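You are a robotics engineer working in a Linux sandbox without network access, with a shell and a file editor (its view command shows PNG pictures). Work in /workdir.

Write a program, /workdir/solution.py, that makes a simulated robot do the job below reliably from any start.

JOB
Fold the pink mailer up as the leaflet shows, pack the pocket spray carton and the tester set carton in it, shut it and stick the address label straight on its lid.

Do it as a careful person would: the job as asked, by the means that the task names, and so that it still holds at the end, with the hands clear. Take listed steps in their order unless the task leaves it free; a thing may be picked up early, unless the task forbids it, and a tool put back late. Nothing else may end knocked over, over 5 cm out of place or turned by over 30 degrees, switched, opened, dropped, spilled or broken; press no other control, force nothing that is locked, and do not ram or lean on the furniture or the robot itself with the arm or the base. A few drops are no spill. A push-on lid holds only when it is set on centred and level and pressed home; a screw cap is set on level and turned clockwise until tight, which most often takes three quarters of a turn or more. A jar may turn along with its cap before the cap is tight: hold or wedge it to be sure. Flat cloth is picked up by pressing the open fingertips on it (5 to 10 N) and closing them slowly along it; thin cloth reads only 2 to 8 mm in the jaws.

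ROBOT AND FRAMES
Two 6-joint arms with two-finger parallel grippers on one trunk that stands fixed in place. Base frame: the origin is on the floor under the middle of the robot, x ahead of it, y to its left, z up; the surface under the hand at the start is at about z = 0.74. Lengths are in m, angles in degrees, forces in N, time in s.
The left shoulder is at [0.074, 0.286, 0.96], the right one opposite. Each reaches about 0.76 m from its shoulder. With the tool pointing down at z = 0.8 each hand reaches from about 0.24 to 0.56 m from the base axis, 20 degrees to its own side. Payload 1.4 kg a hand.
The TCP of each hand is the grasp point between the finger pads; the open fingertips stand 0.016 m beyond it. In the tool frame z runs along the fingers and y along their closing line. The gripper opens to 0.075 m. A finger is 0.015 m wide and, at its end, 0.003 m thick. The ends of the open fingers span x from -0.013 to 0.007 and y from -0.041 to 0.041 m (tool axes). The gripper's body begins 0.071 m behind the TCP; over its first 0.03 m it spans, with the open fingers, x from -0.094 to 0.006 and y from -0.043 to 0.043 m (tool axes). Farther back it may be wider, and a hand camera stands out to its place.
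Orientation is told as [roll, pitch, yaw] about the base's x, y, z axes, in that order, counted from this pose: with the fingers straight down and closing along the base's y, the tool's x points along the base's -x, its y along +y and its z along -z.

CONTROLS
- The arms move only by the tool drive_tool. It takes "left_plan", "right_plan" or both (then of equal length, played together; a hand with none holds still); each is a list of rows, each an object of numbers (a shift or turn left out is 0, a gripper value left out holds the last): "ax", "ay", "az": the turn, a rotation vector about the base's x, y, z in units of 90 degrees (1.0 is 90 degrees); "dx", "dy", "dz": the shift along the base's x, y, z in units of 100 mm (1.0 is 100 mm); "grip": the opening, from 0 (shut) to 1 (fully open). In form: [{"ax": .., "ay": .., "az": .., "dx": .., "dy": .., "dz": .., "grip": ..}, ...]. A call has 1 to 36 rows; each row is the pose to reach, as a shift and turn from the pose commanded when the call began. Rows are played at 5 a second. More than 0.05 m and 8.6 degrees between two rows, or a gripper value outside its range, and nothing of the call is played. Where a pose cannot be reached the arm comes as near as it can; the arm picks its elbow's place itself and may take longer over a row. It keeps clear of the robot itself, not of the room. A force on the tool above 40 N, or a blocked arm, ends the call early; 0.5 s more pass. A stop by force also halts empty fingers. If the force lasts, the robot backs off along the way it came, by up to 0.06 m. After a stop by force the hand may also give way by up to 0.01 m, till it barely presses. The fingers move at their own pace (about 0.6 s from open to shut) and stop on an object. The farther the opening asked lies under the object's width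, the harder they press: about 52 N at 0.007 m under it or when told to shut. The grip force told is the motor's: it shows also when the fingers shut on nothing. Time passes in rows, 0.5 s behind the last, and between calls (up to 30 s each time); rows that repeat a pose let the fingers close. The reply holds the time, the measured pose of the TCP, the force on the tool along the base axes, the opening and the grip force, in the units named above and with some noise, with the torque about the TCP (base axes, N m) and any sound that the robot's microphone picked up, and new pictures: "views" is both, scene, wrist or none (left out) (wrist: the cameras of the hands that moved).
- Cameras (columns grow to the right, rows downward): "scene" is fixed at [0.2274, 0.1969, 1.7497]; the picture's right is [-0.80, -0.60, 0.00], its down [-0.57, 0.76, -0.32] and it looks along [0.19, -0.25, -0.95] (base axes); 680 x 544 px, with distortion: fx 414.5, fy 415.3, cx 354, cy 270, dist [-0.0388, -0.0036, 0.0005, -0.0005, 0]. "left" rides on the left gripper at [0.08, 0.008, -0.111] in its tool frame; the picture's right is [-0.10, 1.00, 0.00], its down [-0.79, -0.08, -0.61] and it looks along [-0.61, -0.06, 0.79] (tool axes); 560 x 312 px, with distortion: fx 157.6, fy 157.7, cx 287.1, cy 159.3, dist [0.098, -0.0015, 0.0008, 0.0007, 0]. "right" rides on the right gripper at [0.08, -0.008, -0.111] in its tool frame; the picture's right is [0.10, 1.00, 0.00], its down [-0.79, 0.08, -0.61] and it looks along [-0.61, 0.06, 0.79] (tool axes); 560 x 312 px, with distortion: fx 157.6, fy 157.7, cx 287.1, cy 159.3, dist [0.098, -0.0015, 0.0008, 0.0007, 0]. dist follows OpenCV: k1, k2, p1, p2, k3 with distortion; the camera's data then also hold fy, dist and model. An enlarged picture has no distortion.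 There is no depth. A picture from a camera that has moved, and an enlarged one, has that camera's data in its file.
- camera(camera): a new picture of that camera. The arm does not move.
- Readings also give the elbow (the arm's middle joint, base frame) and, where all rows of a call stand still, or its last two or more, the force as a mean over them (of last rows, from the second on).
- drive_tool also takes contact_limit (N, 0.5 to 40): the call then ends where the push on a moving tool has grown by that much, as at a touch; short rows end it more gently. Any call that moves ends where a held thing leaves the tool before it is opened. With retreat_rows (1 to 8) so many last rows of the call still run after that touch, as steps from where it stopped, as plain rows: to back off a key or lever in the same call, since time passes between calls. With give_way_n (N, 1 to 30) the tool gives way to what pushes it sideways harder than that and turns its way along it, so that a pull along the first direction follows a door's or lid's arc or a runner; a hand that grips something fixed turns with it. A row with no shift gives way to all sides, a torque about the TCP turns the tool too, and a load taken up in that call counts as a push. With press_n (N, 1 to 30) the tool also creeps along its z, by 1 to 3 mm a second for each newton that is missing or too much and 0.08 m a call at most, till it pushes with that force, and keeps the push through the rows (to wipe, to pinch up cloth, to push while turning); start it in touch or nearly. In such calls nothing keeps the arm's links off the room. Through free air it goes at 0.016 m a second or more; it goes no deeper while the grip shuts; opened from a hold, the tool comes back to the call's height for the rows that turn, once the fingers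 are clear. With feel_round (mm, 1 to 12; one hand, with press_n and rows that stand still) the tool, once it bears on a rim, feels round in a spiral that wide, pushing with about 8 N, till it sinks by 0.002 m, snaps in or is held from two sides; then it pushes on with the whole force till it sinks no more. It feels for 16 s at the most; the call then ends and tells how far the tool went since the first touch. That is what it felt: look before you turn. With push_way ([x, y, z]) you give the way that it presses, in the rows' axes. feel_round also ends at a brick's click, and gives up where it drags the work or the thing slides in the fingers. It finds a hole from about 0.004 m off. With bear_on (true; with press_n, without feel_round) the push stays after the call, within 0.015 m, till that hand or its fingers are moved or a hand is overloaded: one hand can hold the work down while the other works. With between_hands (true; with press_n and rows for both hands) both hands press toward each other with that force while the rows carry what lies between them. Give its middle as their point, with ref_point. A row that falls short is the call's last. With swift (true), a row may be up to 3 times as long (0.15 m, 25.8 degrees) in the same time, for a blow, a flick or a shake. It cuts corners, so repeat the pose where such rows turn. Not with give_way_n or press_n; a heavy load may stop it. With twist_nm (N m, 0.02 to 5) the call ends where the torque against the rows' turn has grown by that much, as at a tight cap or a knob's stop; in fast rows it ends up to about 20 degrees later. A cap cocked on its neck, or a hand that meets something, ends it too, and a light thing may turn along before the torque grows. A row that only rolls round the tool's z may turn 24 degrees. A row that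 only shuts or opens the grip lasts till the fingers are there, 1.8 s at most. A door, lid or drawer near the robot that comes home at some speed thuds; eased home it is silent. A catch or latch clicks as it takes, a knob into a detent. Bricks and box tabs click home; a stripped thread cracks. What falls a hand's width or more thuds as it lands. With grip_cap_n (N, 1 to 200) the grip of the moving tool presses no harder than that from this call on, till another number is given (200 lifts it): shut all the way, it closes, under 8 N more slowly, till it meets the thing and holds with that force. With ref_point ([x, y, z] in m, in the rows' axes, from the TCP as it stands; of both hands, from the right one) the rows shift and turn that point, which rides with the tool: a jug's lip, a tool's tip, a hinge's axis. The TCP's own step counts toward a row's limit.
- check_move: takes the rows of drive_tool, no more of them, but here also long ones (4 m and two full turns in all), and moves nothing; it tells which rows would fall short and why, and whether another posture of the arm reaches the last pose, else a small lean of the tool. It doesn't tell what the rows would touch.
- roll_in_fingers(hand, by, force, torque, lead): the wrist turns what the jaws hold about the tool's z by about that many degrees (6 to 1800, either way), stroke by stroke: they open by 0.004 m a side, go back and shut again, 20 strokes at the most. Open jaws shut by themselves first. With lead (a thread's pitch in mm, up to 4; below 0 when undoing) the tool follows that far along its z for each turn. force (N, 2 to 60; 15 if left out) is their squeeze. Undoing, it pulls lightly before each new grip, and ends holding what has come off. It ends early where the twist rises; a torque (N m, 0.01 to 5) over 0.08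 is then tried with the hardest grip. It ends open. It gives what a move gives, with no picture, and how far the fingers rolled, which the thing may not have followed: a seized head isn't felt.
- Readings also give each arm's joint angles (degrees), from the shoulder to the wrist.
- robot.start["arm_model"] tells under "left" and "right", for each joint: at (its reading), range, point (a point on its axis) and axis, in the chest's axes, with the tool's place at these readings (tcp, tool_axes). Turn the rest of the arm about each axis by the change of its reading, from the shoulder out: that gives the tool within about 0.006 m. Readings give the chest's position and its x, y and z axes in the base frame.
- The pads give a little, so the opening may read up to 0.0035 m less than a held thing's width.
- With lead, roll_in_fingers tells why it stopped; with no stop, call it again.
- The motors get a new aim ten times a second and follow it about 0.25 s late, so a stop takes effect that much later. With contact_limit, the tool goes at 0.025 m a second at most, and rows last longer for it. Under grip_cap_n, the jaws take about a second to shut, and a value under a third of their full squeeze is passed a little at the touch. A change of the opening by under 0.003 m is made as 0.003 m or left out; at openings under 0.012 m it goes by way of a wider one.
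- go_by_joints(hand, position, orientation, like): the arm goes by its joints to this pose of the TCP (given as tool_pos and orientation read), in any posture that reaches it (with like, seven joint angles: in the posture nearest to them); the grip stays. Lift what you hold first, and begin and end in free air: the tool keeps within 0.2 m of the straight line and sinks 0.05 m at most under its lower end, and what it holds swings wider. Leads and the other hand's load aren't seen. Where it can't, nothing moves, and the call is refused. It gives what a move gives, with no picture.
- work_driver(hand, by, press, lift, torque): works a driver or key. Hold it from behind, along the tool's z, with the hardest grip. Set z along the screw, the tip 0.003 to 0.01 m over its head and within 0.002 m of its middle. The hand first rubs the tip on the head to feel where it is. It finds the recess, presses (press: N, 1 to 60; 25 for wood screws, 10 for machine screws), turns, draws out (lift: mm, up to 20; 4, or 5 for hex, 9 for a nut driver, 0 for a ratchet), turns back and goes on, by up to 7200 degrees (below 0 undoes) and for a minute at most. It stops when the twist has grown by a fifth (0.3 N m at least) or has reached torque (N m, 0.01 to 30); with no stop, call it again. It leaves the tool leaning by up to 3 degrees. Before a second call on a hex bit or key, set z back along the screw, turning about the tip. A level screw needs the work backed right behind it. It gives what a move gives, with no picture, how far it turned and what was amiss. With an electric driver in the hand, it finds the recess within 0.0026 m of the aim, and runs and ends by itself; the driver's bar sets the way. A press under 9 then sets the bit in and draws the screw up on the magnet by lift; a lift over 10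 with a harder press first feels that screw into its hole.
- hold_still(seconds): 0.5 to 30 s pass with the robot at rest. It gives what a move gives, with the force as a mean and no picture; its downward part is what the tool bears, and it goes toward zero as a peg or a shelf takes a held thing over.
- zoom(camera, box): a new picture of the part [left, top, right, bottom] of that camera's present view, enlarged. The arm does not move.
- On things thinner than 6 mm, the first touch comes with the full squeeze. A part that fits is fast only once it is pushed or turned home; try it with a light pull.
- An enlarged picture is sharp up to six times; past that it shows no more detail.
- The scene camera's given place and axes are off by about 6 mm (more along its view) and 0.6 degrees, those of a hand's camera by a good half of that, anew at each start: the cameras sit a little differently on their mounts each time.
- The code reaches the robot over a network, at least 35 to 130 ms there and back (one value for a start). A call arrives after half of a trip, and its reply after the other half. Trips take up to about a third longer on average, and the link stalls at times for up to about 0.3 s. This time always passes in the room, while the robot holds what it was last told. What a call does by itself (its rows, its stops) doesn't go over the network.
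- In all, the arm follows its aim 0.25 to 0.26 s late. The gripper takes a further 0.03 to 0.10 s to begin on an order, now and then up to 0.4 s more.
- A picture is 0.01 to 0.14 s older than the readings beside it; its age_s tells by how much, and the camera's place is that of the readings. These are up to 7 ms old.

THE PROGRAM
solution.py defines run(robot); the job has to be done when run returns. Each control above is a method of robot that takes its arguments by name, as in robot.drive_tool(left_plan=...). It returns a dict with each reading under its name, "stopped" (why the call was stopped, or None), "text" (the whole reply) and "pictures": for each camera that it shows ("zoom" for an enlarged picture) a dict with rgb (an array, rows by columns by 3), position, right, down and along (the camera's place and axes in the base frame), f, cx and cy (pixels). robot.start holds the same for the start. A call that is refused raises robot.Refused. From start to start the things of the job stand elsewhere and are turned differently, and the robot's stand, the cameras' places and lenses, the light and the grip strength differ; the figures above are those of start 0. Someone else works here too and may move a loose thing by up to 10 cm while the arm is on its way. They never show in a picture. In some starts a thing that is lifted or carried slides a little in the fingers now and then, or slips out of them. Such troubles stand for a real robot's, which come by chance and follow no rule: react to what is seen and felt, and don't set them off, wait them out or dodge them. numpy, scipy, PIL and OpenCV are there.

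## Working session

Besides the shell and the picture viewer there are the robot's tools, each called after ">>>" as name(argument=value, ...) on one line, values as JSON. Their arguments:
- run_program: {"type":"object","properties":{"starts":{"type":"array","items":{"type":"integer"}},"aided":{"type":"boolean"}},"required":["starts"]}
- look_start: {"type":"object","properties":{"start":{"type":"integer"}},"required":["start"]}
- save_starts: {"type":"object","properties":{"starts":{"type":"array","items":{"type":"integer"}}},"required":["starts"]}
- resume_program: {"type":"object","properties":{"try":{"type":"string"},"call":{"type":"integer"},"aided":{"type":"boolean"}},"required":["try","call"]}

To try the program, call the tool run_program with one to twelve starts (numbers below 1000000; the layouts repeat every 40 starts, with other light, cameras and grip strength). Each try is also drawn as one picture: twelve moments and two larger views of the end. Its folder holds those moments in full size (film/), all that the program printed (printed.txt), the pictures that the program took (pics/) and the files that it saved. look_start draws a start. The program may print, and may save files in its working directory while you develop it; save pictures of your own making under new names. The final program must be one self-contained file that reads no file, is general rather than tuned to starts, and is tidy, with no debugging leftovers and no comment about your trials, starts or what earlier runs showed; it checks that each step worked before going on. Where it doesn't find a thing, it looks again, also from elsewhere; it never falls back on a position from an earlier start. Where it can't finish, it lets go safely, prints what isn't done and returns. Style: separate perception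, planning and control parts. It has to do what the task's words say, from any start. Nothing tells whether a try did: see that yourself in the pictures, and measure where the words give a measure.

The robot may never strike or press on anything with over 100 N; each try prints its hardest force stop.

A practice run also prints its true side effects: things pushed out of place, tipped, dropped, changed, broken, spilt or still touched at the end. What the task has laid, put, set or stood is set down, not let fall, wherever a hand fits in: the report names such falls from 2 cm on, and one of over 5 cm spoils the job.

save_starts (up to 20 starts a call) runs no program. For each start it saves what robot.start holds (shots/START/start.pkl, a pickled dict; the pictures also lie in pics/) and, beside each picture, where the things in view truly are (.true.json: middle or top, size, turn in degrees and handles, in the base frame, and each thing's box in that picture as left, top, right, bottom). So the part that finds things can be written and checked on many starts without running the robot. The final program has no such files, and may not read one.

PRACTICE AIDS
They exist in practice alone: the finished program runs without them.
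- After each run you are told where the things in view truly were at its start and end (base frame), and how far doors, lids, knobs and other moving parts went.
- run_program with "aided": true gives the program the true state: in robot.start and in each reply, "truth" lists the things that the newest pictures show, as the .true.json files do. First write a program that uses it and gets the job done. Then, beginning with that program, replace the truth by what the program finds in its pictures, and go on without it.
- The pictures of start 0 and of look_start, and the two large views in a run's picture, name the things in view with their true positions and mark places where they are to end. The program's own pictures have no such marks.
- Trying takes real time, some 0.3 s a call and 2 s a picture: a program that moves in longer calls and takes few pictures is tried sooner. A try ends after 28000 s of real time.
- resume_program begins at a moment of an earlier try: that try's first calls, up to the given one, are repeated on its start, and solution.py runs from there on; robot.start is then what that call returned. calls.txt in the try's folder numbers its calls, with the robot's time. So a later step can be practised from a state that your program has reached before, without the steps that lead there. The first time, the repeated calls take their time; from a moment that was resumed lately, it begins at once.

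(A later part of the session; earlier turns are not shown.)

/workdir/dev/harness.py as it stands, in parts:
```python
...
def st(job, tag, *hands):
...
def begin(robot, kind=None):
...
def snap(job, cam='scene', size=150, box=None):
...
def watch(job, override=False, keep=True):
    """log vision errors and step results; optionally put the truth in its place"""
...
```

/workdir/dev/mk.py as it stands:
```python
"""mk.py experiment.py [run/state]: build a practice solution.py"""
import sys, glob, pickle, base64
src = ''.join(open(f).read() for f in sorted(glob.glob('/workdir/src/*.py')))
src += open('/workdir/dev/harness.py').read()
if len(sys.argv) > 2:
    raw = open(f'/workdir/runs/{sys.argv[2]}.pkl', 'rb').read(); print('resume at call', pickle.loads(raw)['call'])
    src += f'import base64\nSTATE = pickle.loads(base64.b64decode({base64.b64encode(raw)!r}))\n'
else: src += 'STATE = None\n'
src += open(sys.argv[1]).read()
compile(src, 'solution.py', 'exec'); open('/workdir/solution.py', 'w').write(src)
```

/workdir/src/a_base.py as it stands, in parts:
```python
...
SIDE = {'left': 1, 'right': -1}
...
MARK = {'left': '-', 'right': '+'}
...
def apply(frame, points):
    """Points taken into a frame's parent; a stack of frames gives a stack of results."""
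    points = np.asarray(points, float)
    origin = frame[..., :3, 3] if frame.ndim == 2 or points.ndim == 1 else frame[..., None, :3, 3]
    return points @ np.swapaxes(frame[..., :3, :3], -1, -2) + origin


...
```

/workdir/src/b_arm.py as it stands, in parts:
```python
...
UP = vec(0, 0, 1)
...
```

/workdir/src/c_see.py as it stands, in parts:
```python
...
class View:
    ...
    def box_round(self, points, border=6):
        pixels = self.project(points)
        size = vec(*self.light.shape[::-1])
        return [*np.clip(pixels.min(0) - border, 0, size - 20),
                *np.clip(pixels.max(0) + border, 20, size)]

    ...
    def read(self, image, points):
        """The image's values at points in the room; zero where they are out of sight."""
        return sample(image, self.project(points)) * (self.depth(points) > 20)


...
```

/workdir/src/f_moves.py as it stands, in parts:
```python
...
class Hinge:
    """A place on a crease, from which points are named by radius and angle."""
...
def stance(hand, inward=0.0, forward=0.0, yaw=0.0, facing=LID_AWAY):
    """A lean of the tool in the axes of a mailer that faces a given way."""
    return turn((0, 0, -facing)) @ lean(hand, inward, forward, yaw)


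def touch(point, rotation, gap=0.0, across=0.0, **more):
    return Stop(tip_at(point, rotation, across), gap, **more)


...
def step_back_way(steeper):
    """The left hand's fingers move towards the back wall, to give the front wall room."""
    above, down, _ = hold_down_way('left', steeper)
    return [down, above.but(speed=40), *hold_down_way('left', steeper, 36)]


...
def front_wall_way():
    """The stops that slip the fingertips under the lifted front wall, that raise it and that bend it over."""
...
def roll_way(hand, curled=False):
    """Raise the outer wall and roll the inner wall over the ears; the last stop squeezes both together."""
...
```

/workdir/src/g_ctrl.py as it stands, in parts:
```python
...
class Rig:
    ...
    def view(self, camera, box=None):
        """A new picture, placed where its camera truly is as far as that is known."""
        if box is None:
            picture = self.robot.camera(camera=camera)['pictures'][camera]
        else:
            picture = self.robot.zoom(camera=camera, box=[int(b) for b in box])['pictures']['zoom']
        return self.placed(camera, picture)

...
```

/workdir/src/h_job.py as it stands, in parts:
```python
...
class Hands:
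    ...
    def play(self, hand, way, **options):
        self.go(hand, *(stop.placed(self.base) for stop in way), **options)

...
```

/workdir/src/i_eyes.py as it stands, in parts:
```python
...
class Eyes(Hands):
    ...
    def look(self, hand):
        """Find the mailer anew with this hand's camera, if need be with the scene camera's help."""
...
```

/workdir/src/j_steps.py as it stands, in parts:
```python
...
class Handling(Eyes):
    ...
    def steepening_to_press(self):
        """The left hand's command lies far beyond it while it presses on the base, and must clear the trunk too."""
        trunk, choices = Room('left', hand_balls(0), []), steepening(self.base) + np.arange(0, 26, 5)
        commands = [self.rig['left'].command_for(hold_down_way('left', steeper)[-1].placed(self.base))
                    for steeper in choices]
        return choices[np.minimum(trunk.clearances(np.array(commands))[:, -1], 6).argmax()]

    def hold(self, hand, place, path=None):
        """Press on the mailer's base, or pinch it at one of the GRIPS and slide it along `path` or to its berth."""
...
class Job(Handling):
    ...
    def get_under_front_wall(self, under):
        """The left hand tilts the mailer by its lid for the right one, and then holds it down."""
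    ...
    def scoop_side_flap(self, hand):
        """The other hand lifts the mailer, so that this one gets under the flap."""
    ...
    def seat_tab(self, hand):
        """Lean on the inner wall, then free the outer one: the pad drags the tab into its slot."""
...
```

>>> resume_program(try="190_start98", call=315, aided=true)

```text
start 98: the program ran to its end; ended at 638 s after 61 calls; force stops 0; side effects: order box lid is still touched; order box flap is still touched; order box right side is still touched; order box right inner is still touched; picture: runs/192_start98/film.png
truly, at the start (base frame, m): pink mailer middle [0.431, 0.048, 0.741], turned -116.0 degrees; pocket spray carton middle [0.38, 0.272, 0.749], turned -138.0 degrees; pink mailer inside top [0.434, 0.047, 0.742], turned -116.0 degrees; tester set carton middle [0.62, 0.22, 0.748], turned 113.0 degrees; address label middle [0.298, -0.241, 0.815], turned -87.0 degrees; pink mailer right front ear middle [0.313, -0.012, 0.741], turned to -0.0 degrees (shut 90.0, open 0.0); pink mailer left front ear middle [0.407, 0.179, 0.741], turned to -0.0 degrees (shut 90.0, open 0.0); pink mailer right inner wall middle [0.351, -0.113, 0.741], turned to -0.0 degrees (shut 90.0, open 0.0); pink mailer right wall top middle [0.365, -0.085, 0.741], turned to -0.0 degrees (shut 90.0, open 0.0); pink mailer right outer wall middle [0.379, -0.056, 0.741], turned to -0.0 degrees (shut 90.0, open 0.0); pink mailer front wall middle [0.359, 0.084, 0.741], turned to 0.0 degrees (shut 90.0, open 0.0); label feeder middle [0.341, -0.239, 0.777], turned -87.0 degrees; pink mailer left outer wall middle [0.482, 0.153, 0.741], turned to -0.0 degrees (shut 90.0, open 0.0); pink mailer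 left wall top middle [0.497, 0.182, 0.741], turned to -0.0 degrees (shut 90.0, open 0.0); pink mailer left inner wall middle [0.511, 0.21, 0.741], turned to -0.0 degrees (shut 90.0, open 0.0); pink mailer right back ear middle [0.454, -0.082, 0.741], turned to 0.0 degrees (shut 90.0, open 0.0)
truly, at the end (base frame, m): pink mailer middle [0.436, 0.095, 0.741], turned -88.0 degrees; pocket spray carton middle [0.29, 0.306, 0.749], turned -178.0 degrees; pink mailer inside top [0.44, 0.095, 0.742], turned -88.0 degrees; tester set carton middle [0.261, 0.167, 0.748], turned 91.0 degrees; address label middle [0.298, -0.241, 0.815], turned -87.0 degrees; pink mailer right front ear middle [0.407, 0.009, 0.772], turned to 89.5 degrees (shut 90.0, open 0.0); pink mailer right inner wall middle [0.439, 0.013, 0.773], turned to 110.1 degrees (shut 90.0, open 0.0); pink mailer right outer wall middle [0.439, 0.008, 0.771], turned to 89.9 degrees (shut 90.0, open 0.0); pink mailer right wall top middle [0.439, 0.011, 0.801], turned to 70.0 degrees (shut 90.0, open 0.0); pink mailer right back ear middle [0.47, 0.012, 0.77], turned to 89.5 degrees (shut 90.0, open 0.0); pink mailer left lid wing middle [0.483, 0.195, 0.85], turned to -0.0 degrees (shut 90.0, open 0.0); pink mailer tuck flap middle [0.481, 0.096, 0.925], turned to 0.5 degrees (shut 90.0, open 0.0); pink mailer lid middle [0.487, 0.097, 0.849], turned to 8.2 degrees (shut 90.0, open 0.0); pink mailer front wall middle [0.381, 0.093, 0.77], turned to 82.6 degrees (shut 90.0, open 0.0); pink mailer right lid wing middle [0.49, -0.002, 0.85], turned to 0.2 degrees (shut 90.0, open 0.0); pink mailer back wall middle [0.489, 0.097, 0.771], turned to 86.4 degrees (shut 90.0, open 0.0)
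truly, parts that move: pink mailer right front ear turns from 90 (shut) to 0 (open) degrees: -0 at the start, -5.5 to 137.7 on the way, 89.5 at the end; pink mailer left front ear turns from 90 (shut) to 0 (open) degrees: -0 at the start, -5.5 to 0.6 on the way, -0.9 at the end; pink mailer right inner wall turns from 90 (shut) to 0 (open) degrees: -0 at the start, -0 to 110.1 on the way, 110.1 at the end; pink mailer right wall top turns from 90 (shut) to 0 (open) degrees: -0 at the start, -0.5 to 82.7 on the way, 70 at the end; pink mailer right outer wall turns from 90 (shut) to 0 (open) degrees: -0 at the start, -0.1 to 90.4 on the way, 89.9 at the end; pink mailer front wall turns from 90 (shut) to 0 (open) degrees: 0 at the start, 0 to 138.8 on the way, 82.6 at the end; pink mailer left outer wall turns from 90 (shut) to 0 (open) degrees: -0 at the start, -0 to 0.3 on the way, 0.1 at the end; pink mailer left wall top turns from 90 (shut) to 0 (open) degrees: -0 at the start, -0 to 0.2 on the way, 0.1 at the end
held: l[-50 47 138] lag[1 -1 1] F[0 0 -5] g2 box[0 1 0]y0 
scoop: r[159 -14 61] lag[-5 1 4] F[-2 1 0] g0 box[-3 -1 1]y0t1 B=87 i+=6 L=8 o+=36 t+=7
r0: r[146 -13 71] lag[1 0 -4] F[-2 1 0] g15 box[-3 -1 1]y0t1 o+=51
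r1: r[137 -14 73] lag[2 1 -3] F[-2 1 -1] g35 box[-3 -1 0]y0 fe+=83 o+=62
r2: r[125 -14 74] lag[2 1 -3] F[-2 1 -1] g50 box[-3 -1 0]y0 be+=87 fe+=86 o+=74
r3: r[108 -15 75] lag[1 2 -1] F[-3 1 -1] g50 box[-3 -1 0]y0 be+=89 fe+=88 o+=86
r4: r[92 -16 77] lag[0 3 -1] F[-4 2 -2] g50 box[-3 -1 0]y0 F=80 fe+=90 i+=10 o+=90 t+=12
r5: r[82 -17 71] lag[-1 4 -1] F[-4 2 -4] g53 box[-3 -1 0]y0 i+=14 t+=37
r6: r[75 -17 59] lag[-1 4 -2] F[-3 3 -5] g53 box[-3 -1 0]y0 i+=24 t+=64
r7: r[73 -15 44] lag[2 2 -1] F[-1 1 -3] g47 box[-3 -1 0]y0 i+=54 t+=69
r8: r[72 -14 35] lag[4 1 -4] F[-1 1 -3] g38 box[-3 -1 0]y0 i+=68 t+=73
r9: r[71 -13 30] lag[7 0 -5] F[0 1 -2] g29 box[-3 -1 0]y0 F=82 i+=74 t+=77
r10: r[77 -12 27] lag[5 -1 -5] F[0 1 -1] g17 box[-3 -1 0]y0 i+=85 t+=83
sq: r[81 -12 27] lag[3 -1 -4] F[0 0 -1] g8 box[-3 -1 0]y0 i+=110 t+=70
```

View /workdir/runs/192_start98/snaps.png

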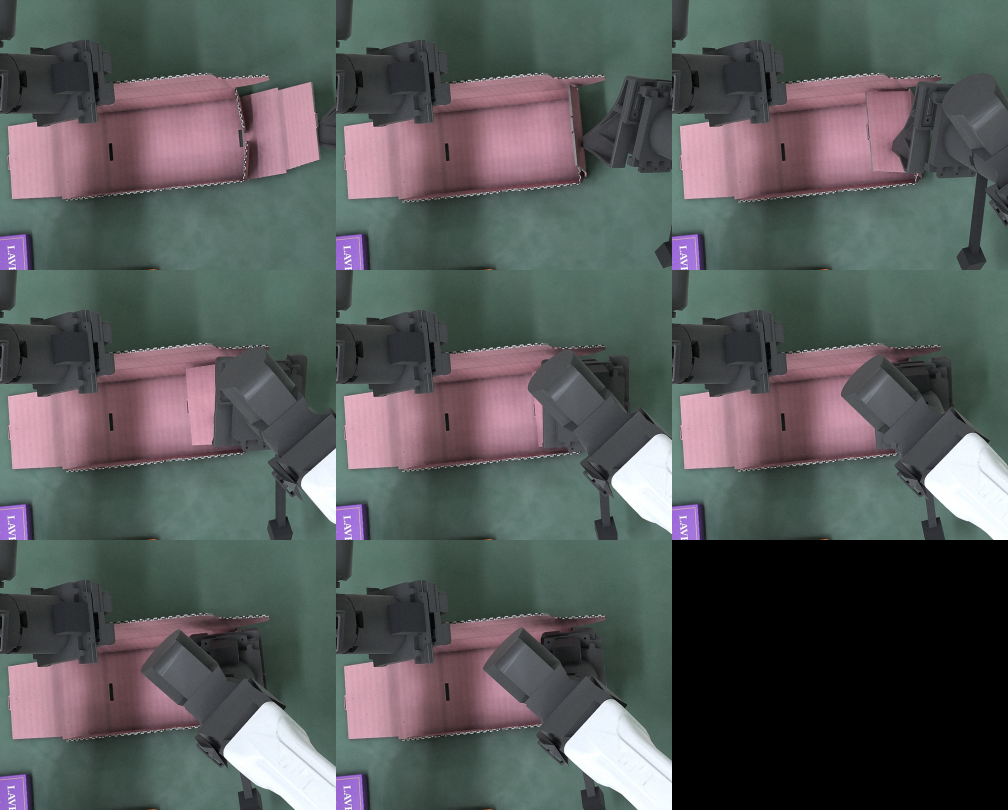

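```bash
cd /workdir && cat > dev/x4.py <<'EOF'
def run(robot):
    job = begin(robot); watch(job); OPT['verbose'] = True
    hand = 'right'
    job.hold('left', 'lid'); job.look(hand); st(job, 'held', 'left')
    *roll, squeeze = roll_way(hand, False)
    job.scoop_side_flap(hand); st(job, 'scoop', hand)
    job.play(hand, roll); st(job, 'roll', hand); snap(job, 'right', box=(190, 120, 390, 312))
    job.play(hand, [squeeze]); st(job, 'sq', hand); snap(job, 'right', box=(190, 120, 390, 312))
    g = job.move
    def m(ways, **k):
        g(ways, **k); st(job, 'seat', hand); print('click' in job.rig.heard)
    job.move = m
    job.seat_tab(hand); snap(job, 'right', box=(150, 60, 430, 312))
EOF
python dev/mk.py dev/x4.py 190_start98/s8; cat runs/190_start98/printed.txt | cut -c1-300; sed -n 1,75p src/a_base.py | grep -n "" | sed -n 1,5p; grep -n "PANELS\|def side_panels\|Panel(" src/a_base.py
```

```text
resume at call 315
FAIL roll_side_wall r: a side wall does not stay up r<0,-1,-0> m<1,0,-1 o+50/51 i+50/65> B=87 i+=65 o+=51 t+=38
FAIL roll_side_wall r: a side wall does not stay up CLEAR@337(a side wall does not stay up) l<0,-2,-0 i+50/65> r<0,-1,-0 i+50/65> m<1,-0,-1 o+50/51 t+50/20 i+50/76> B=89 i+=76 t+=20
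FAIL roll_side_wall r: a side wall does not stay up CLEAR@372(a side wall does not stay up) l<-0,-1,-1 t+50/20 i+50/76> r<-0,-1,-0 t+50/20 i+50/76> m<-0,0,-0 o+50/52 t+50/25 i+50/76> B=86 L=8 t+=25
GAVE UP in step 9: a side wall does not stay up
END t=785 B82 be+84 be--1 F83 fe+81 fe--1 i+76 i--0 L5 o+52 o-0 t+25 t-0 T0 sp(-216,-133,-89)z9 te(-78,-165,180)z8 la(331,-135,2)z75
1:"""Fold the pink mailer, pack both cartons, shut it and stick the label on its lid.
2:
3:All lengths inside the program are millimetres and all angles degrees.
4:Mailer axes: u to the right, v from the front wall towards the lid, w upwards.
5:"""
145:        'base': Panel(None, (0, 0), (0, 0), both_sides([(HALF_U, -HALF_V), (HALF_U, HALF_V)])),
146:        'front': Panel('base', (0, -HALF_V), (-1, 0), both_sides(
148:        'back': Panel('base', (0, HALF_V), (1, 0), both_sides([(85, HALF_V), (85, LID_V)])),
149:        'lid': Panel('back', (0, LID_V), (1, 0), both_sides([(78, LID_V), (78, TUCK_V)])),
150:        'tuck': Panel('lid', (0, TUCK_V), (1, 0), both_sides(
157:            panels[name + mark] = Panel(parent, (s * outline[0][0], 0), (0, -s),
172:PANELS = mailer_panels()
173:CREASES = [name for name in PANELS if name != 'base']
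180:        panel = PANELS[name]
```

>>> resume_program(try="190_start98", call=315, aided=true)

```text
start 98: the program ran to its end; ended at 636 s after 41 calls; force stops 0; side effects: order box lid is still touched; order box flap is still touched; picture: runs/193_start98/film.png
truly, at the start (base frame, m): pink mailer middle [0.431, 0.048, 0.741], turned -116.0 degrees; pocket spray carton middle [0.38, 0.272, 0.749], turned -138.0 degrees; pink mailer inside top [0.434, 0.047, 0.742], turned -116.0 degrees; tester set carton middle [0.62, 0.22, 0.748], turned 113.0 degrees; address label middle [0.298, -0.241, 0.815], turned -87.0 degrees; pink mailer right front ear middle [0.313, -0.012, 0.741], turned to -0.0 degrees (shut 90.0, open 0.0); pink mailer left front ear middle [0.407, 0.179, 0.741], turned to -0.0 degrees (shut 90.0, open 0.0); pink mailer right inner wall middle [0.351, -0.113, 0.741], turned to -0.0 degrees (shut 90.0, open 0.0); pink mailer right wall top middle [0.365, -0.085, 0.741], turned to -0.0 degrees (shut 90.0, open 0.0); pink mailer right outer wall middle [0.379, -0.056, 0.741], turned to -0.0 degrees (shut 90.0, open 0.0); pink mailer front wall middle [0.359, 0.084, 0.741], turned to 0.0 degrees (shut 90.0, open 0.0); label feeder middle [0.341, -0.239, 0.777], turned -87.0 degrees; pink mailer left outer wall middle [0.482, 0.153, 0.741], turned to -0.0 degrees (shut 90.0, open 0.0); pink mailer left wall top middle [0.497, 0.182, 0.741], turned to -0.0 degrees (shut 90.0, open 0.0); pink mailer left inner wall middle [0.511, 0.21, 0.741], turned to -0.0 degrees (shut 90.0, open 0.0); pink mailer right back ear middle [0.454, -0.082, 0.741], turned to 0.0 degrees (shut 90.0, open 0.0)
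truly, at the end (base frame, m): pink mailer middle [0.434, 0.09, 0.741], turned -88.0 degrees; pocket spray carton middle [0.29, 0.306, 0.749], turned -178.0 degrees; pink mailer inside top [0.438, 0.09, 0.743], turned -88.0 degrees; tester set carton middle [0.261, 0.167, 0.748], turned 91.0 degrees; address label middle [0.298, -0.241, 0.815], turned -87.0 degrees; pink mailer left lid wing middle [0.481, 0.19, 0.85], turned to -0.0 degrees (shut 90.0, open 0.0); pink mailer right inner wall middle [0.437, -0.008, 0.805], turned to 65.9 degrees (shut 90.0, open 0.0); pink mailer right front ear middle [0.403, 0.001, 0.772], turned to 81.2 degrees (shut 90.0, open 0.0); pink mailer tuck flap middle [0.478, 0.091, 0.925], turned to 0.5 degrees (shut 90.0, open 0.0); pink mailer lid middle [0.484, 0.091, 0.85], turned to 6.6 degrees (shut 90.0, open 0.0); pink mailer right wall top middle [0.438, -0.034, 0.79], turned to 38.2 degrees (shut 90.0, open 0.0); pink mailer right outer wall middle [0.437, -0.016, 0.764], turned to 51.2 degrees (shut 90.0, open 0.0); pink mailer right lid wing middle [0.487, -0.007, 0.85], turned to 0.2 degrees (shut 90.0, open 0.0); pink mailer right back ear middle [0.467, 0.005, 0.77], turned to 84.9 degrees (shut 90.0, open 0.0); pink mailer front wall middle [0.379, 0.088, 0.77], turned to 81.4 degrees (shut 90.0, open 0.0); pink mailer left back ear middle [0.484, 0.198, 0.769], turned to -0.7 degrees (shut 90.0, open 0.0)
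truly, parts that move: pink mailer right front ear turns from 90 (shut) to 0 (open) degrees: -0 at the start, -0 to 89.6 on the way, 81.2 at the end; pink mailer left front ear turns from 90 (shut) to 0 (open) degrees: -0 at the start, -0 to -0 on the way, -0 at the end; pink mailer right inner wall turns from 90 (shut) to 0 (open) degrees: -0 at the start, -0 to 113.5 on the way, 65.9 at the end; pink mailer right wall top turns from 90 (shut) to 0 (open) degrees: -0 at the start, -0.3 to 67.6 on the way, 38.2 at the end; pink mailer right outer wall turns from 90 (shut) to 0 (open) degrees: -0 at the start, -0 to 90.1 on the way, 51.2 at the end; pink mailer front wall turns from 90 (shut) to 0 (open) degrees: 0 at the start, 0 to 81.4 on the way, 81.4 at the end; pink mailer left outer wall turns from 90 (shut) to 0 (open) degrees: -0 at the start, -0 to -0 on the way, -0 at the end; pink mailer left wall top turns from 90 (shut) to 0 (open) degrees: -0 at the start, -0 to -0 on the way, -0 at the end
held: l[-50 47 138] lag[1 -1 1] F[0 0 -5] g2 box[0 1 0]y0 
scoop: r[160 -13 60] lag[-6 0 5] F[-2 0 0] g0 box[-2 0 0]y0 i+=6 o+=36 t+=7
roll: r[78 -12 27] lag[4 -1 -4] F[0 0 -1] g18 box[-2 0 0]y0 be+=89 fe+=89 i+=102 o+=89 t+=65
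sq: r[82 -12 27] lag[2 -1 -4] F[0 0 -1] g7 box[-2 0 0]y0 i+=113 t+=67
seat: r[79 -12 27] lag[3 1 0] F[7 3 -10] g7 box[-2 0 0]y0 
False
seat: r[84 -11 18] lag[2 -1 6] F[8 2 -7] g15 box[-1 1 0]y1 
False
seat: r[83 -14 17] lag[1 3 2] F[0 1 0] g15 box[2 -1 0]y0 i+=111 t+=63
False
seat: r[84 -13 17] lag[0 2 1] F[-1 1 0] g24 box[2 -1 0]y0 i+=108 t+=60
False
seat: r[89 -49 82] lag[-3 1 1] F[-1 0 0] g24 box[2 -3 0]y0 be+=85 fe+=81 i+=66 o+=51 t+=38
False
```

View /workdir/runs/193_start98/snaps.png

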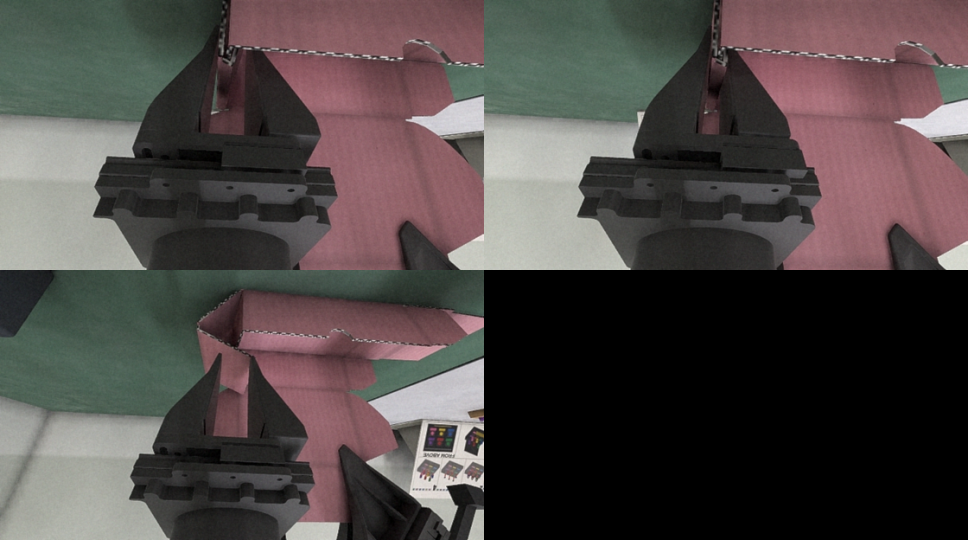

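```bash
cd /workdir && sed -n 112,194p src/a_base.py; grep -h "roll_side_wall\|lock_side_wall" runs/18[3-9]*/log.txt runs/19[01]*/log.txt | cut -c1-150 | head -90
```

```text
    points, ways = [], []
    for a, b in zip(polygon, np.roll(polygon, -1, 0)):
        count = max(1, round(np.linalg.norm(b - a) / spacing))
        points += [a + (b - a) * (k + 0.5) / count for k in range(count)]
        ways += [unit(b - a)] * count
    return np.array(points), np.array(ways)


# ============================================================== the mailer's shape

CARD = 1.6
HALF_U, HALF_V = 87.0, 51.3
WALL = 58.5
EAR_U, WING_U = 84.2, 77.2
TOP_U, INNER_U, FLAP_END = 145.5, 151.4, 208.3
LID_V, TUCK_V, TUCK_END = 109.7, 209.4, 262.5


class Panel:
    """One flat piece of the blank and the crease that joins it to its parent."""

    def __init__(self, parent, pivot, axis, outline):
        self.parent = parent
        self.pivot, self.axis = vec(*pivot, CARD / 2), vec(*axis, 0)
        self.outline = np.array([(u, v, CARD / 2) for u, v in outline])


def mailer_panels():
    """The panels by name; '+' marks those on the +u side and '-' those opposite."""
    def both_sides(half):
        return half + [(-u, v) for u, v in half[::-1]]

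    panels = {
        'base': Panel(None, (0, 0), (0, 0), both_sides([(HALF_U, -HALF_V), (HALF_U, HALF_V)])),
        'front': Panel('base', (0, -HALF_V), (-1, 0), both_sides(
            arc((0, -LID_V), 11, 75, 0, 4) + [(85, -LID_V), (85, -HALF_V)])),
        'back': Panel('base', (0, HALF_V), (1, 0), both_sides([(85, HALF_V), (85, LID_V)])),
        'lid': Panel('back', (0, LID_V), (1, 0), both_sides([(78, LID_V), (78, TUCK_V)])),
        'tuck': Panel('lid', (0, TUCK_V), (1, 0), both_sides(
            [(73, TUCK_V)] + arc((53, TUCK_END - 20), 20, 0, 90, 5)))}
    ear = [(EAR_U, 54), (127, 54), (131.3, 58), (131.3, 92), (106, 107), (EAR_U, 108.5)]
    wing = [(WING_U, 112.5), (86, 114), (92, 116.5), (102, 123.3), (113, 134.7), (122, 146.7),
            (127.3, 155.5), (127.3, 187), (WING_U, 204.5)]
    for mark, s in (('+', 1), ('-', -1)):
        def add(name, parent, outline):
            panels[name + mark] = Panel(parent, (s * outline[0][0], 0), (0, -s),
                                        [(s * u, v) for u, v in outline])

        def strip(u0, v0, u1, v1):
            return [(u0, -v0), (u1, -v1), (u1, v1), (u0, v0)]

        add('front ear', 'front', [(u, -v) for u, v in ear])
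        add('back ear', 'back', ear)
        add('outer', 'base', strip(HALF_U, 52.5, TOP_U, 52.5))
        add('top', 'outer' + mark, strip(TOP_U, 48.7, INNER_U, 48.7))
        add('inner', 'top' + mark, strip(INNER_U, 48.3, FLAP_END, 45.5))
        add('wing', 'lid', wing)
    return panels


PANELS = mailer_panels()
CREASES = [name for name in PANELS if name != 'base']


def panel_frames(base, folds):
    """For each panel, the motion that takes it from the flat blank to its folded place."""
    frames = {'base': base}
    for name in CREASES:
        panel = PANELS[name]
        angle = folds.get(name, 0)
        frames[name] = frames[panel.parent]
        if angle:
            frames[name] = frames[name] @ about(panel.pivot, panel.axis * angle)
    return frames


# ============================================================== the other things' shapes
# Label axes: u across, v along it from the free end to the far end, origin at its middle.

CARTONS = {'spray': vec(95, 52, 18), 'tester': vec(82, 46, 17)}
LABEL = vec(60, 80)
FEEDER = vec(120, 118, 75)
FEEDER_BEHIND_LABEL = 43.0
roll_side_wall r r<-2,-3,0> m<1,-2,-0 o+90/90> be+=89 fe+=89 i+=97 L=9 o+=90 t+=82
lock_side_wall r r<-0,-2,-0> !(heard: click) F=88 i+=84 L=7 t+=95
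roll_side_wall l l<-4,-2,0> !(heard: click) m<-7,-3,-1 o-90/90> be-=89 fe-=89 i-=95 o-=90 t-=84
lock_side_wall l 
roll_side_wall r r<1,-2,0> m<3,-0,-0 fe+80/89 o+90/90 t+90/76> B=84 be+=89 fe+=89 i+=103 L=9 o+=90 t+=76
lock_side_wall r r<4,-0,-0 t+90/76> !(heard: click) B=88 F=88 i+=91 t+=88
roll_side_wall l l<-1,-3,-0> !(heard: click) m<-3,-3,0 o-90/90> be-=89 fe-=89 i-=95 o-=90 t-=84
lock_side_wall l 
roll_side_wall r r<-1,0,-0> !!STOP@298(stopped in row 29 (right hand): the held thing left the tool; the comm) m<0,1,-0 o+90/90> be+=89 F=86 fe+=89 i+
lock_side_wall r r<0,1,-0> !(heard: click) F=88 i+=84 t+=95
roll_side_wall l l<-1,-2,-0> !(heard: click) m<-3,-1,-0 o-90/90> be-=89 fe-=89 i-=94 o-=90 t-=85
lock_side_wall l 
roll_side_wall r r<-2,-1,0> !!STOP@265(stopped in row 29 (right hand): the held thing left the tool; the comm) m<0,-0,-0 o+90/90> be+=89 fe+=89 i+=97 
lock_side_wall r r<1,-1,-0> !(heard: click) F=88 i+=84 t+=95
roll_side_wall l l<-1,-2,-1> !!STOP@343(stopped in row 29 (left hand): the held thing left the tool; the comma) !(heard: click) m<-4,-0,0 o-90/90> be-
lock_side_wall l L=6
roll_side_wall r r<-1,-2,1 F71/85> m<-1,-2,-0 fe+80/89 F71/83 o+90/90> F=83 fe+=89 i+=98 o+=90 t+=81
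lock_side_wall r r<1,-1,-0> !(heard: click) F=88 i+=86 t+=93
roll_side_wall l l<-1,-1,0 be-95/85> !(heard: click) m<-3,1,0 o-90/90> be-=89 F=90 fe-=89 i-=94 o-=90 t-=86
lock_side_wall l 
roll_side_wall r r<-3,-6,0 B77/85> !(heard: click) m<-1,-4,0 B77/88 o+90/90> B=88 be+=89 F=88 i+=95 L=6 o+=90 t+=84
lock_side_wall r 
roll_side_wall l l<-1,-2,-0> !(heard: click) m<-2,-2,0 o-90/90> be-=89 fe-=89 i-=96 o-=90 t-=83
lock_side_wall l B=89
roll_side_wall r r<-1,-1,0> !(heard: click) m<-0,1,0 o+90/90> B=88 be+=89 F=88 fe+=89 i+=96 o+=90 t+=84
lock_side_wall r 
roll_side_wall l l<-0,-1,-0> !(heard: click) m<-2,0,0 o-90/90> fe-=89 i-=94 o-=90 t-=85
lock_side_wall l B=89 L=6
roll_side_wall r r<-2,-2,-0> !(heard: click) m<0,-1,0 o+90/90> B=88 be+=89 fe+=89 i+=93 o+=90 t+=86
lock_side_wall r 
roll_side_wall l l<-3,-3,-0> !(heard: click) m<-6,-1,0 o-90/90> B=89 be-=89 fe-=89 i-=96 o-=90 t-=84
lock_side_wall l L=6
roll_side_wall r r<0,-4,1> m<2,0,-0 o+90/90> be+=89 fe+=89 i+=97 L=8 o+=90 t+=83
lock_side_wall r r<4,-2,0> !(heard: click) F=88 i+=92 t+=87
roll_side_wall l l<-0,-2,-0 be-90/81> !(heard: click) m<-3,-1,1 o-90/90> be-=89 fe-=89 i-=95 o-=90 t-=84
lock_side_wall l L=7
roll_side_wall r r<-2,-3,0> !(heard: click) m<0,-2,-1 o+90/90> be+=89 F=88 fe+=89 i+=95 o+=90 t+=84
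lock_side_wall r 
roll_side_wall l l<-3,-3,-0> !(heard: click) m<-6,-3,-0 o-90/90> be-=89 fe-=89 i-=95 o-=90 t-=84
lock_side_wall l 
roll_side_wall r r<-5,-0,0> !!STOP@281(stopped in row 29 (right hand): the held thing left the tool; the comm) m<-3,2,1 o+90/90> fe+=89 i+=102 o+=90 t
lock_side_wall r r<-3,1,1> !(heard: click) F=88 i+=85 t+=95
roll_side_wall l l<5,-5,1> m<3,-5,1 o-90/90> be-=89 fe-=90 i-=98 o-=90 t-=81
lock_side_wall l l<5,-6,1> !(heard: click) B=89 i-=84 L=-2 t-=96
roll_side_wall r r<-1,-5,0> !(heard: click) m<2,-4,-0 o+90/90> B=91 be+=90 F=88 fe+=89 i+=95 L=3 o+=90 t+=84 w+=-3
lock_side_wall r 
roll_side_wall l l<-1,-1,-0> !!STOP@349(stopped in row 29 (left hand): the held thing left the tool; the comma) !(heard: click) m<-2,-2,0 o-90/90> be-
lock_side_wall l 
roll_side_wall r r<-2,1,-0 F76/85> m<-0,2,-1 F76/85 o+90/90> fe+=89 i+=97 o+=90 t+=82
lock_side_wall r r<-0,2,-1> !(heard: click) B=88 F=88 i+=85 t+=94
roll_side_wall l l<-1,-2,-1> !(heard: click) m<-3,-1,-1 o-90/90> be-=89 fe-=89 i-=94 o-=90 t-=86
lock_side_wall l B=89
roll_side_wall r r<-1,-1,1> m<2,-1,-0 o+90/90> be+=89 F=84 fe+=89 i+=97 o+=90 t+=82
lock_side_wall r r<2,0,-0> !(heard: click) F=88 i+=85 t+=94
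roll_side_wall l l<-3,-3,1> !(heard: click) m<-5,-2,1 o-90/90> be-=89 F=90 fe-=89 i-=95 o-=90 t-=84
lock_side_wall l 
roll_side_wall r r<-1,-0,0> !!STOP@278(stopped in row 29 (right hand): the held thing left the tool; the comm) !(heard: click) m<2,0,1 o+90/90> F=88 f
lock_side_wall r 
roll_side_wall l l<-1,-2,0> !(heard: click) m<-3,-0,1 o-90/90> be-=89 F=90 fe-=89 i-=95 o-=90 t-=84
lock_side_wall l L=3
roll_side_wall r r<-4,-3,0> !(heard: click) m<-1,-1,-0 o+90/90> B=88 be+=89 F=88 fe+=89 i+=96 L=6 o+=90 t+=84
lock_side_wall r 
roll_side_wall l l<-1,-1,-0> !!STOP@359(stopped in row 29 (left hand): the held thing left the tool; the comma) !(heard: click) m<-2,-1,0 o-90/90> be-
lock_side_wall l B=89
roll_side_wall r r<-0,-1,-1> !(heard: click) m<1,1,-1 o+90/90> be+=89 F=88 fe+=89 i+=93 o+=90 t+=86
lock_side_wall r 
roll_side_wall l l<0,-2,-1> !(heard: click) m<-2,-2,0 o-90/90> be-=89 fe-=89 i-=93 o-=90 t-=86
lock_side_wall l 
roll_side_wall r r<-1,-1,0 be+90/81> !!STOP@303(stopped in row 29 (right hand): the held thing left the tool; the comm) !(heard: click) m<1,-0,0 o+90/
lock_side_wall r 
roll_side_wall l l<0,-2,0> !!STOP@374(stopped in row 29 (left hand): the held thing left the tool; the comma) !(heard: click) m<-2,-1,0 o-90/90> fe-=8
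lock_side_wall l 
FAIL roll_side_wall r: a side wall does not stay up r<0,-1,-0> m<1,0,-1 o+50/51 i+50/65> B=87 i+=65 o+=51 t+=38
FAIL roll_side_wall r: a side wall does not stay up CLEAR@337(a side wall does not stay up) l<0,-2,-0 i+50/65> r<0,-1,-0 i+50/65> m<1,-0,-1 o+50/51 t+
FAIL roll_side_wall r: a side wall does not stay up CLEAR@372(a side wall does not stay up) l<-0,-1,-1 t+50/20 i+50/76> r<-0,-1,-0 t+50/20 i+50/76> m<
roll_side_wall r r<-3,1,-0> m<-2,4,-0 o+90/90 t+90/73 i+90/106> F=82 fe+=89 i+=106 o+=90 t+=73
FAIL lock_side_wall r: a side wall does not lock r<-0,3,-0 F90/82 t+90/73 i+90/106> i+=100 t+=79
lock_side_wall r CLEAR@288(a side wall does not lock) l<-4,-7,-1> MOVED l<-4,-7,-0> r<-3,1,-0> !(heard: click) B=88 F=88 i+=96 t+=84
roll_side_wall l l<0,-3,0 fe-90/82> !!STOP@380(stopped in row 29 (left hand): the held thing left the tool; the comma) !(heard: click) m<-3,-2,1 o-90/
lock_side_wall l L=6
```

```bash
cd /workdir && cp -r src src_old3 && python - <<'EOF'
exec(open('/workdir/dev/ed.py').read())
print(open('/workdir/dev/ed.py').read())
EOF
cat > dev/x4.py <<'EOF'
def roll2(hand):
    hinge = Hinge('outer' + MARK[hand], -13)
    def inner(inside, height, inward, gap, push=(0, 0), speed=40, **more):
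        return touch(hinge.origin - hinge.out * inside + UP * height, stance(hand, inward, 28), gap,
                     -SIDE[hand] * gap / 2, push=UP * push[1] - hinge.out * push[0], speed=speed, **more)
    return roll_way(hand)[:5] + [inner(23, 81, 35, 48, (1.5, -1.5), 50),
        inner(30, 66, 22, 46, (1, -3), rest=0.4), inner(31, 49, 15, 43, (0, -3), rest=0.4),
        inner(27, 35, 8, 35, (0, -2.5), rest=0.4), inner(21, 25, 0, 26, (0, -2), rest=0.4),
        inner(13, 19, 0, 17, (0, -1.5), speed=20, rest=0.4), inner(3, 15, 0, 0, (0, -1.5), speed=60, rest=1)]
def run(robot):
    job = begin(robot); watch(job); OPT['verbose'] = True
    hand = 'right'
    job.hold('left', 'lid'); job.look(hand); job.rig.heard = ''
    *roll, squeeze = roll2(hand)
    job.scoop_side_flap(hand)
    job.play(hand, roll); st(job, 'roll', hand)
    job.play(hand, [squeeze]); st(job, 'sq', hand); print('click' in job.rig.heard)
    g = job.move
    def m(ways, **k):
        g(ways, **k); st(job, 'seat' + '*' * ('click' in job.rig.heard), hand)
    job.move = m
    job.seat_tab(hand)
EOF
python dev/mk.py dev/x4.py 190_start98/s8
```

```text
def sub(f,a,b):
    f='/workdir/src/'+f if '/' not in f else f
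    s=open(f).read(); assert s.count(a)==1,(f,a,s.count(a)); open(f,'w').write(s.replace(a,b))
def cut(f,a,b,new=''):
    """replace from marker a up to marker b (None: end of file)"""
    f='/workdir/src/'+f if '/' not in f else f
    s=open(f).read(); assert s.count(a)==1,(f,a,s.count(a)); i=s.index(a); j=len(s) if b is None else s.index(b,i+1)
    open(f,'w').write(s[:i]+new+s[j:])
def add(f,new): open('/workdir/src/'+f,'a').write(new)

resume at call 315
```

>>> resume_program(try="190_start98", call=315, aided=true)

```text
start 98: the program ran to its end; ended at 635 s after 34 calls; force stops 0; side effects: order box lid is still touched; order box flap is still touched; picture: runs/194_start98/film.png
truly, at the start (base frame, m): pink mailer middle [0.431, 0.048, 0.741], turned -116.0 degrees; pocket spray carton middle [0.38, 0.272, 0.749], turned -138.0 degrees; pink mailer inside top [0.434, 0.047, 0.742], turned -116.0 degrees; tester set carton middle [0.62, 0.22, 0.748], turned 113.0 degrees; address label middle [0.298, -0.241, 0.815], turned -87.0 degrees; pink mailer right front ear middle [0.313, -0.012, 0.741], turned to -0.0 degrees (shut 90.0, open 0.0); pink mailer left front ear middle [0.407, 0.179, 0.741], turned to -0.0 degrees (shut 90.0, open 0.0); pink mailer right inner wall middle [0.351, -0.113, 0.741], turned to -0.0 degrees (shut 90.0, open 0.0); pink mailer right wall top middle [0.365, -0.085, 0.741], turned to -0.0 degrees (shut 90.0, open 0.0); pink mailer right outer wall middle [0.379, -0.056, 0.741], turned to -0.0 degrees (shut 90.0, open 0.0); pink mailer front wall middle [0.359, 0.084, 0.741], turned to 0.0 degrees (shut 90.0, open 0.0); label feeder middle [0.341, -0.239, 0.777], turned -87.0 degrees;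 pink mailer left outer wall middle [0.482, 0.153, 0.741], turned to -0.0 degrees (shut 90.0, open 0.0); pink mailer left wall top middle [0.497, 0.182, 0.741], turned to -0.0 degrees (shut 90.0, open 0.0); pink mailer left inner wall middle [0.511, 0.21, 0.741], turned to -0.0 degrees (shut 90.0, open 0.0); pink mailer right back ear middle [0.454, -0.082, 0.741], turned to 0.0 degrees (shut 90.0, open 0.0)
truly, at the end (base frame, m): pink mailer middle [0.435, 0.092, 0.741], turned -88.0 degrees; pocket spray carton middle [0.29, 0.306, 0.749], turned -178.0 degrees; pink mailer inside top [0.439, 0.092, 0.742], turned -88.0 degrees; tester set carton middle [0.261, 0.167, 0.748], turned 91.0 degrees; address label middle [0.298, -0.241, 0.815], turned -87.0 degrees; pink mailer left lid wing middle [0.481, 0.192, 0.85], turned to -0.0 degrees (shut 90.0, open 0.0); pink mailer right inner wall middle [0.439, -0.006, 0.805], turned to 66.4 degrees (shut 90.0, open 0.0); pink mailer right front ear middle [0.405, 0.003, 0.772], turned to 81.2 degrees (shut 90.0, open 0.0); pink mailer tuck flap middle [0.479, 0.093, 0.925], turned to 0.5 degrees (shut 90.0, open 0.0); pink mailer lid middle [0.485, 0.094, 0.85], turned to 6.3 degrees (shut 90.0, open 0.0); pink mailer right outer wall middle [0.439, -0.014, 0.764], turned to 51.2 degrees (shut 90.0, open 0.0); pink mailer right lid wing middle [0.489, -0.005, 0.85], turned to 0.2 degrees (shut 90.0, open 0.0); pink mailer right back ear middle [0.468, 0.007, 0.77], turned to 84.9 degrees (shut 90.0, open 0.0); pink mailer front wall middle [0.379, 0.09, 0.77], turned to 81.3 degrees (shut 90.0, open 0.0); pink mailer left back ear middle [0.483, 0.2, 0.769], turned to -0.7 degrees (shut 90.0, open 0.0); pink mailer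 back wall middle [0.487, 0.094, 0.771], turned to 87.7 degrees (shut 90.0, open 0.0)
truly, parts that move: pink mailer right front ear turns from 90 (shut) to 0 (open) degrees: -0 at the start, -0 to 89.8 on the way, 81.2 at the end; pink mailer left front ear turns from 90 (shut) to 0 (open) degrees: -0 at the start, -0 to -0 on the way, -0 at the end; pink mailer right inner wall turns from 90 (shut) to 0 (open) degrees: -0 at the start, -0 to 113.6 on the way, 66.4 at the end; pink mailer right wall top turns from 90 (shut) to 0 (open) degrees: -0 at the start, -0.3 to 66.7 on the way, 37.7 at the end; pink mailer right outer wall turns from 90 (shut) to 0 (open) degrees: -0 at the start, -0 to 90.3 on the way, 51.2 at the end; pink mailer front wall turns from 90 (shut) to 0 (open) degrees: 0 at the start, 0 to 81.3 on the way, 81.3 at the end; pink mailer left outer wall turns from 90 (shut) to 0 (open) degrees: -0 at the start, -0 to -0 on the way, -0 at the end; pink mailer left wall top turns from 90 (shut) to 0 (open) degrees: -0 at the start, -0 to -0 on the way, -0 at the end
roll: r[77 -15 24] lag[5 2 -4] F[0 1 -3] g17 box[-2 -1 0]y0 be+=89 F=81 fe+=89 i+=104 o+=89 t+=65
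sq: r[81 -14 23] lag[3 1 -7] F[0 1 -4] g7 box[-2 -1 0]y0 i+=114 t+=66
False
seat: r[78 -16 22] lag[2 1 1] F[7 3 -9] g7 box[-2 -1 0]y0 
seat: r[83 -14 17] lag[2 0 3] F[7 3 -8] g15 box[-1 0 0]y1 
seat: r[83 -16 18] lag[0 2 0] F[0 1 -1] g15 box[0 -1 0]y1 t+=63
seat: r[83 -16 18] lag[0 2 0] F[0 1 -1] g24 box[0 -1 0]y1 i+=109 t+=60
seat: r[86 -52 83] lag[-2 2 1] F[0 0 0] g24 box[0 -2 0]y0 be+=85 fe+=81 i+=66 o+=51 t+=38
```

```bash
cd /workdir && cat > dev/x4.py <<'EOF'
def run(robot):
    job = begin(robot); watch(job); OPT['verbose'] = True
    hand = 'right'
    job.hold('left', 'lid'); job.look(hand); job.rig.heard = ''
    *roll, squeeze = roll_way(hand)
    job.scoop_side_flap(hand)
    def shots():
        for cam in ('right', 'left'):
            v = job.rig.view(cam)
            pts = apply(job.base, [(84 + a, b, c) for a in (-22, 12) for b in ((-66, -20) if cam == 'right' else (-60, 60)) for c in ((45, 66) if cam == 'right' else (0, 66))])
            snap(job, cam, box=v.box_round(pts))
    job.play(hand, roll[:8]); st(job, 'r7', hand); shots()
    job.play(hand, roll[8:]); st(job, 'roll', hand); shots()
    print({k: round(v, 1) for k, v in KNOWN.items() if k[-1] != '-'})
EOF
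grep -n "def box_round" -A8 src/c_see.py; python dev/mk.py dev/x4.py 190_start98/s8
```

```text
72:    def box_round(self, points, border=6):
73-        pixels = self.project(points)
74-        size = vec(*self.light.shape[::-1])
75-        return [*np.clip(pixels.min(0) - border, 0, size - 20),
76-                *np.clip(pixels.max(0) + border, 20, size)]
77-
78-    def cover(self, polygons):
79-        """The pixels that polygons in the room cover."""
80-        mask = np.zeros(self.light.shape, np.uint8)
resume at call 315
```

>>> resume_program(try="190_start98", call=315, aided=true)

```text
start 98: the program ran to its end; ended at 626 s after 27 calls; force stops 0; side effects: order box lid is still touched; order box flap is still touched; order box right inner is still touched; picture: runs/195_start98/film.png
truly, at the start (base frame, m): pink mailer middle [0.431, 0.048, 0.741], turned -116.0 degrees; pocket spray carton middle [0.38, 0.272, 0.749], turned -138.0 degrees; pink mailer inside top [0.434, 0.047, 0.742], turned -116.0 degrees; tester set carton middle [0.62, 0.22, 0.748], turned 113.0 degrees; address label middle [0.298, -0.241, 0.815], turned -87.0 degrees; pink mailer right front ear middle [0.313, -0.012, 0.741], turned to -0.0 degrees (shut 90.0, open 0.0); pink mailer left front ear middle [0.407, 0.179, 0.741], turned to -0.0 degrees (shut 90.0, open 0.0); pink mailer right inner wall middle [0.351, -0.113, 0.741], turned to -0.0 degrees (shut 90.0, open 0.0); pink mailer right wall top middle [0.365, -0.085, 0.741], turned to -0.0 degrees (shut 90.0, open 0.0); pink mailer right outer wall middle [0.379, -0.056, 0.741], turned to -0.0 degrees (shut 90.0, open 0.0); pink mailer front wall middle [0.359, 0.084, 0.741],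 turned to 0.0 degrees (shut 90.0, open 0.0); label feeder middle [0.341, -0.239, 0.777], turned -87.0 degrees; pink mailer left outer wall middle [0.482, 0.153, 0.741], turned to -0.0 degrees (shut 90.0, open 0.0); pink mailer left wall top middle [0.497, 0.182, 0.741], turned to -0.0 degrees (shut 90.0, open 0.0); pink mailer left inner wall middle [0.511, 0.21, 0.741], turned to -0.0 degrees (shut 90.0, open 0.0); pink mailer right back ear middle [0.454, -0.082, 0.741], turned to 0.0 degrees (shut 90.0, open 0.0)
truly, at the end (base frame, m): pink mailer middle [0.436, 0.095, 0.741], turned -88.0 degrees; pocket spray carton middle [0.29, 0.306, 0.749], turned -178.0 degrees; pink mailer inside top [0.44, 0.095, 0.742], turned -88.0 degrees; tester set carton middle [0.261, 0.167, 0.748], turned 91.0 degrees; address label middle [0.298, -0.241, 0.815], turned -87.0 degrees; pink mailer right front ear middle [0.406, 0.01, 0.772], turned to 89.4 degrees (shut 90.0, open 0.0); pink mailer right inner wall middle [0.439, 0.021, 0.774], turned to 95.4 degrees (shut 90.0, open 0.0); pink mailer right outer wall middle [0.44, 0.008, 0.771], turned to 89.5 degrees (shut 90.0, open 0.0); pink mailer right wall top middle [0.44, 0.01, 0.801], turned to 69.7 degrees (shut 90.0, open 0.0); pink mailer left lid wing middle [0.482, 0.196, 0.85], turned to -0.0 degrees (shut 90.0, open 0.0); pink mailer tuck flap middle [0.48, 0.097, 0.925], turned to 0.6 degrees (shut 90.0, open 0.0); pink mailer lid middle [0.486, 0.097, 0.85], turned to 5.9 degrees (shut 90.0, open 0.0); pink mailer front wall middle [0.381, 0.093, 0.77], turned to 81.6 degrees (shut 90.0, open 0.0); pink mailer right lid wing middle [0.489, -0.002, 0.85], turned to 0.2 degrees (shut 90.0, open 0.0); pink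 mailer back wall middle [0.489, 0.097, 0.771], turned to 88.4 degrees (shut 90.0, open 0.0); pink mailer left back ear middle [0.485, 0.203, 0.769], turned to -0.7 degrees (shut 90.0, open 0.0)
truly, parts that move: pink mailer right front ear turns from 90 (shut) to 0 (open) degrees: -0 at the start, -0 to 89.7 on the way, 89.4 at the end; pink mailer left front ear turns from 90 (shut) to 0 (open) degrees: -0 at the start, -0 to -0 on the way, -0 at the end; pink mailer right inner wall turns from 90 (shut) to 0 (open) degrees: -0 at the start, -0 to 95.4 on the way, 95.4 at the end; pink mailer right wall top turns from 90 (shut) to 0 (open) degrees: -0 at the start, -0.3 to 69.7 on the way, 69.7 at the end; pink mailer right outer wall turns from 90 (shut) to 0 (open) degrees: -0 at the start, -0 to 90.2 on the way, 89.5 at the end; pink mailer front wall turns from 90 (shut) to 0 (open) degrees: 0 at the start, 0 to 81.6 on the way, 81.6 at the end; pink mailer left outer wall turns from 90 (shut) to 0 (open) degrees: -0 at the start, -0 to -0 on the way, -0 at the end; pink mailer left wall top turns from 90 (shut) to 0 (open) degrees: -0 at the start, -0 to -0 on the way, -0 at the end
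r7: r[73 -14 45] lag[1 1 -2] F[-1 1 -4] g48 box[-3 -1 0]y0 be+=90 F=81 fe+=90 i+=55 o+=90 t+=67
roll: r[76 -13 28] lag[6 0 -5] F[1 0 -1] g18 box[-3 -1 0]y0 i+=95 t+=70
{'tuck': 0.6, 'lid': 5.9, 'wing+': 0.2, 'front ear+': 89.4, 'back ear+': 89.7, 'outer+': 89.5, 'top+': 69.7, 'back': 88.4, 'inner+': 95.4, 'front': 81.6}
```

View /workdir/runs/195_start98/snaps.png

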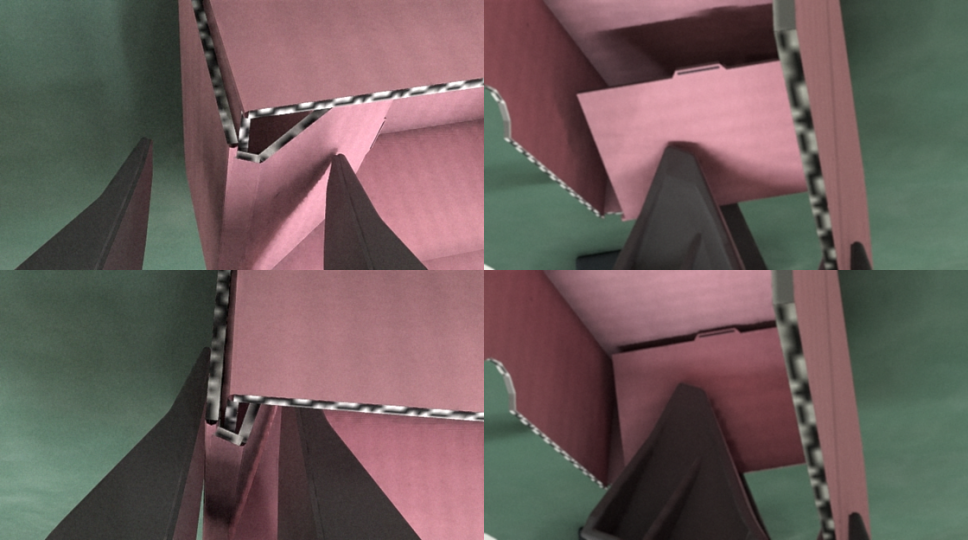

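```bash
cd /workdir && grep -h "^raise_front_wall" runs/1[78]*/log.txt runs/19*/log.txt | grep -o "F[0-9]*/[0-9]*>.*" | tr '\n' ';'; cat > dev/x4.py <<'EOF'
def run(robot):
    job = begin(robot); watch(job); OPT['verbose'] = True
    under, rise, bend = front_wall_way()
    job.get_under_front_wall(under)
    job.play('right', rise)
    job.play('left', step_back_way(job.steepening_to_press()))
    for k, s in enumerate(bend):
        job.play('right', [s])
        if k in (4, 5, 7): st(job, f'b{k}', 'right', 'left')
        if k == 7: snap(job, size=100); snap(job, 'right'); snap(job, 'left')
    st(job, 'end')
EOF
python dev/mk.py dev/x4.py 190_start98/s4
```

```text
F80/84> B=76 F=84;F84/85> B=76 F=85;F88/85> B=76 F=85;F84/85> B=76 F=85;F85/83> B=75 F=83;F84/84> B=75 F=84;F88/86> B=77 F=86 fe+=-8 fe-=-8;F84/84> B=76 F=84;F88/87> B=77 F=87 fe+=-11 fe-=-11;F88/85> B=77 F=85;F83/85> B=76 F=85;F84/88> B=76 F=88 fe+=-13 fe-=-13;F84/85> B=76 F=85;F84/87> B=77 F=87 fe+=-10 fe-=-10;F84/84> B=75 F=84;F87/86> B=78 F=86 fe+=-4 fe-=-4;F86/84> B=79 F=84;F88/85> B=78 F=85 L=2;F84/85> B=76 F=85;F87/85> B=76 F=85;F87/85> B=76 F=85;F88/86> B=77 F=86 fe+=-5 fe-=-5;F84/85> B=77 F=85;F84/85> B=72 F=85;F84/83> B=77 F=83;F86/84> B=75 F=84;F88/85> B=77 F=85;resume at call 195
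```

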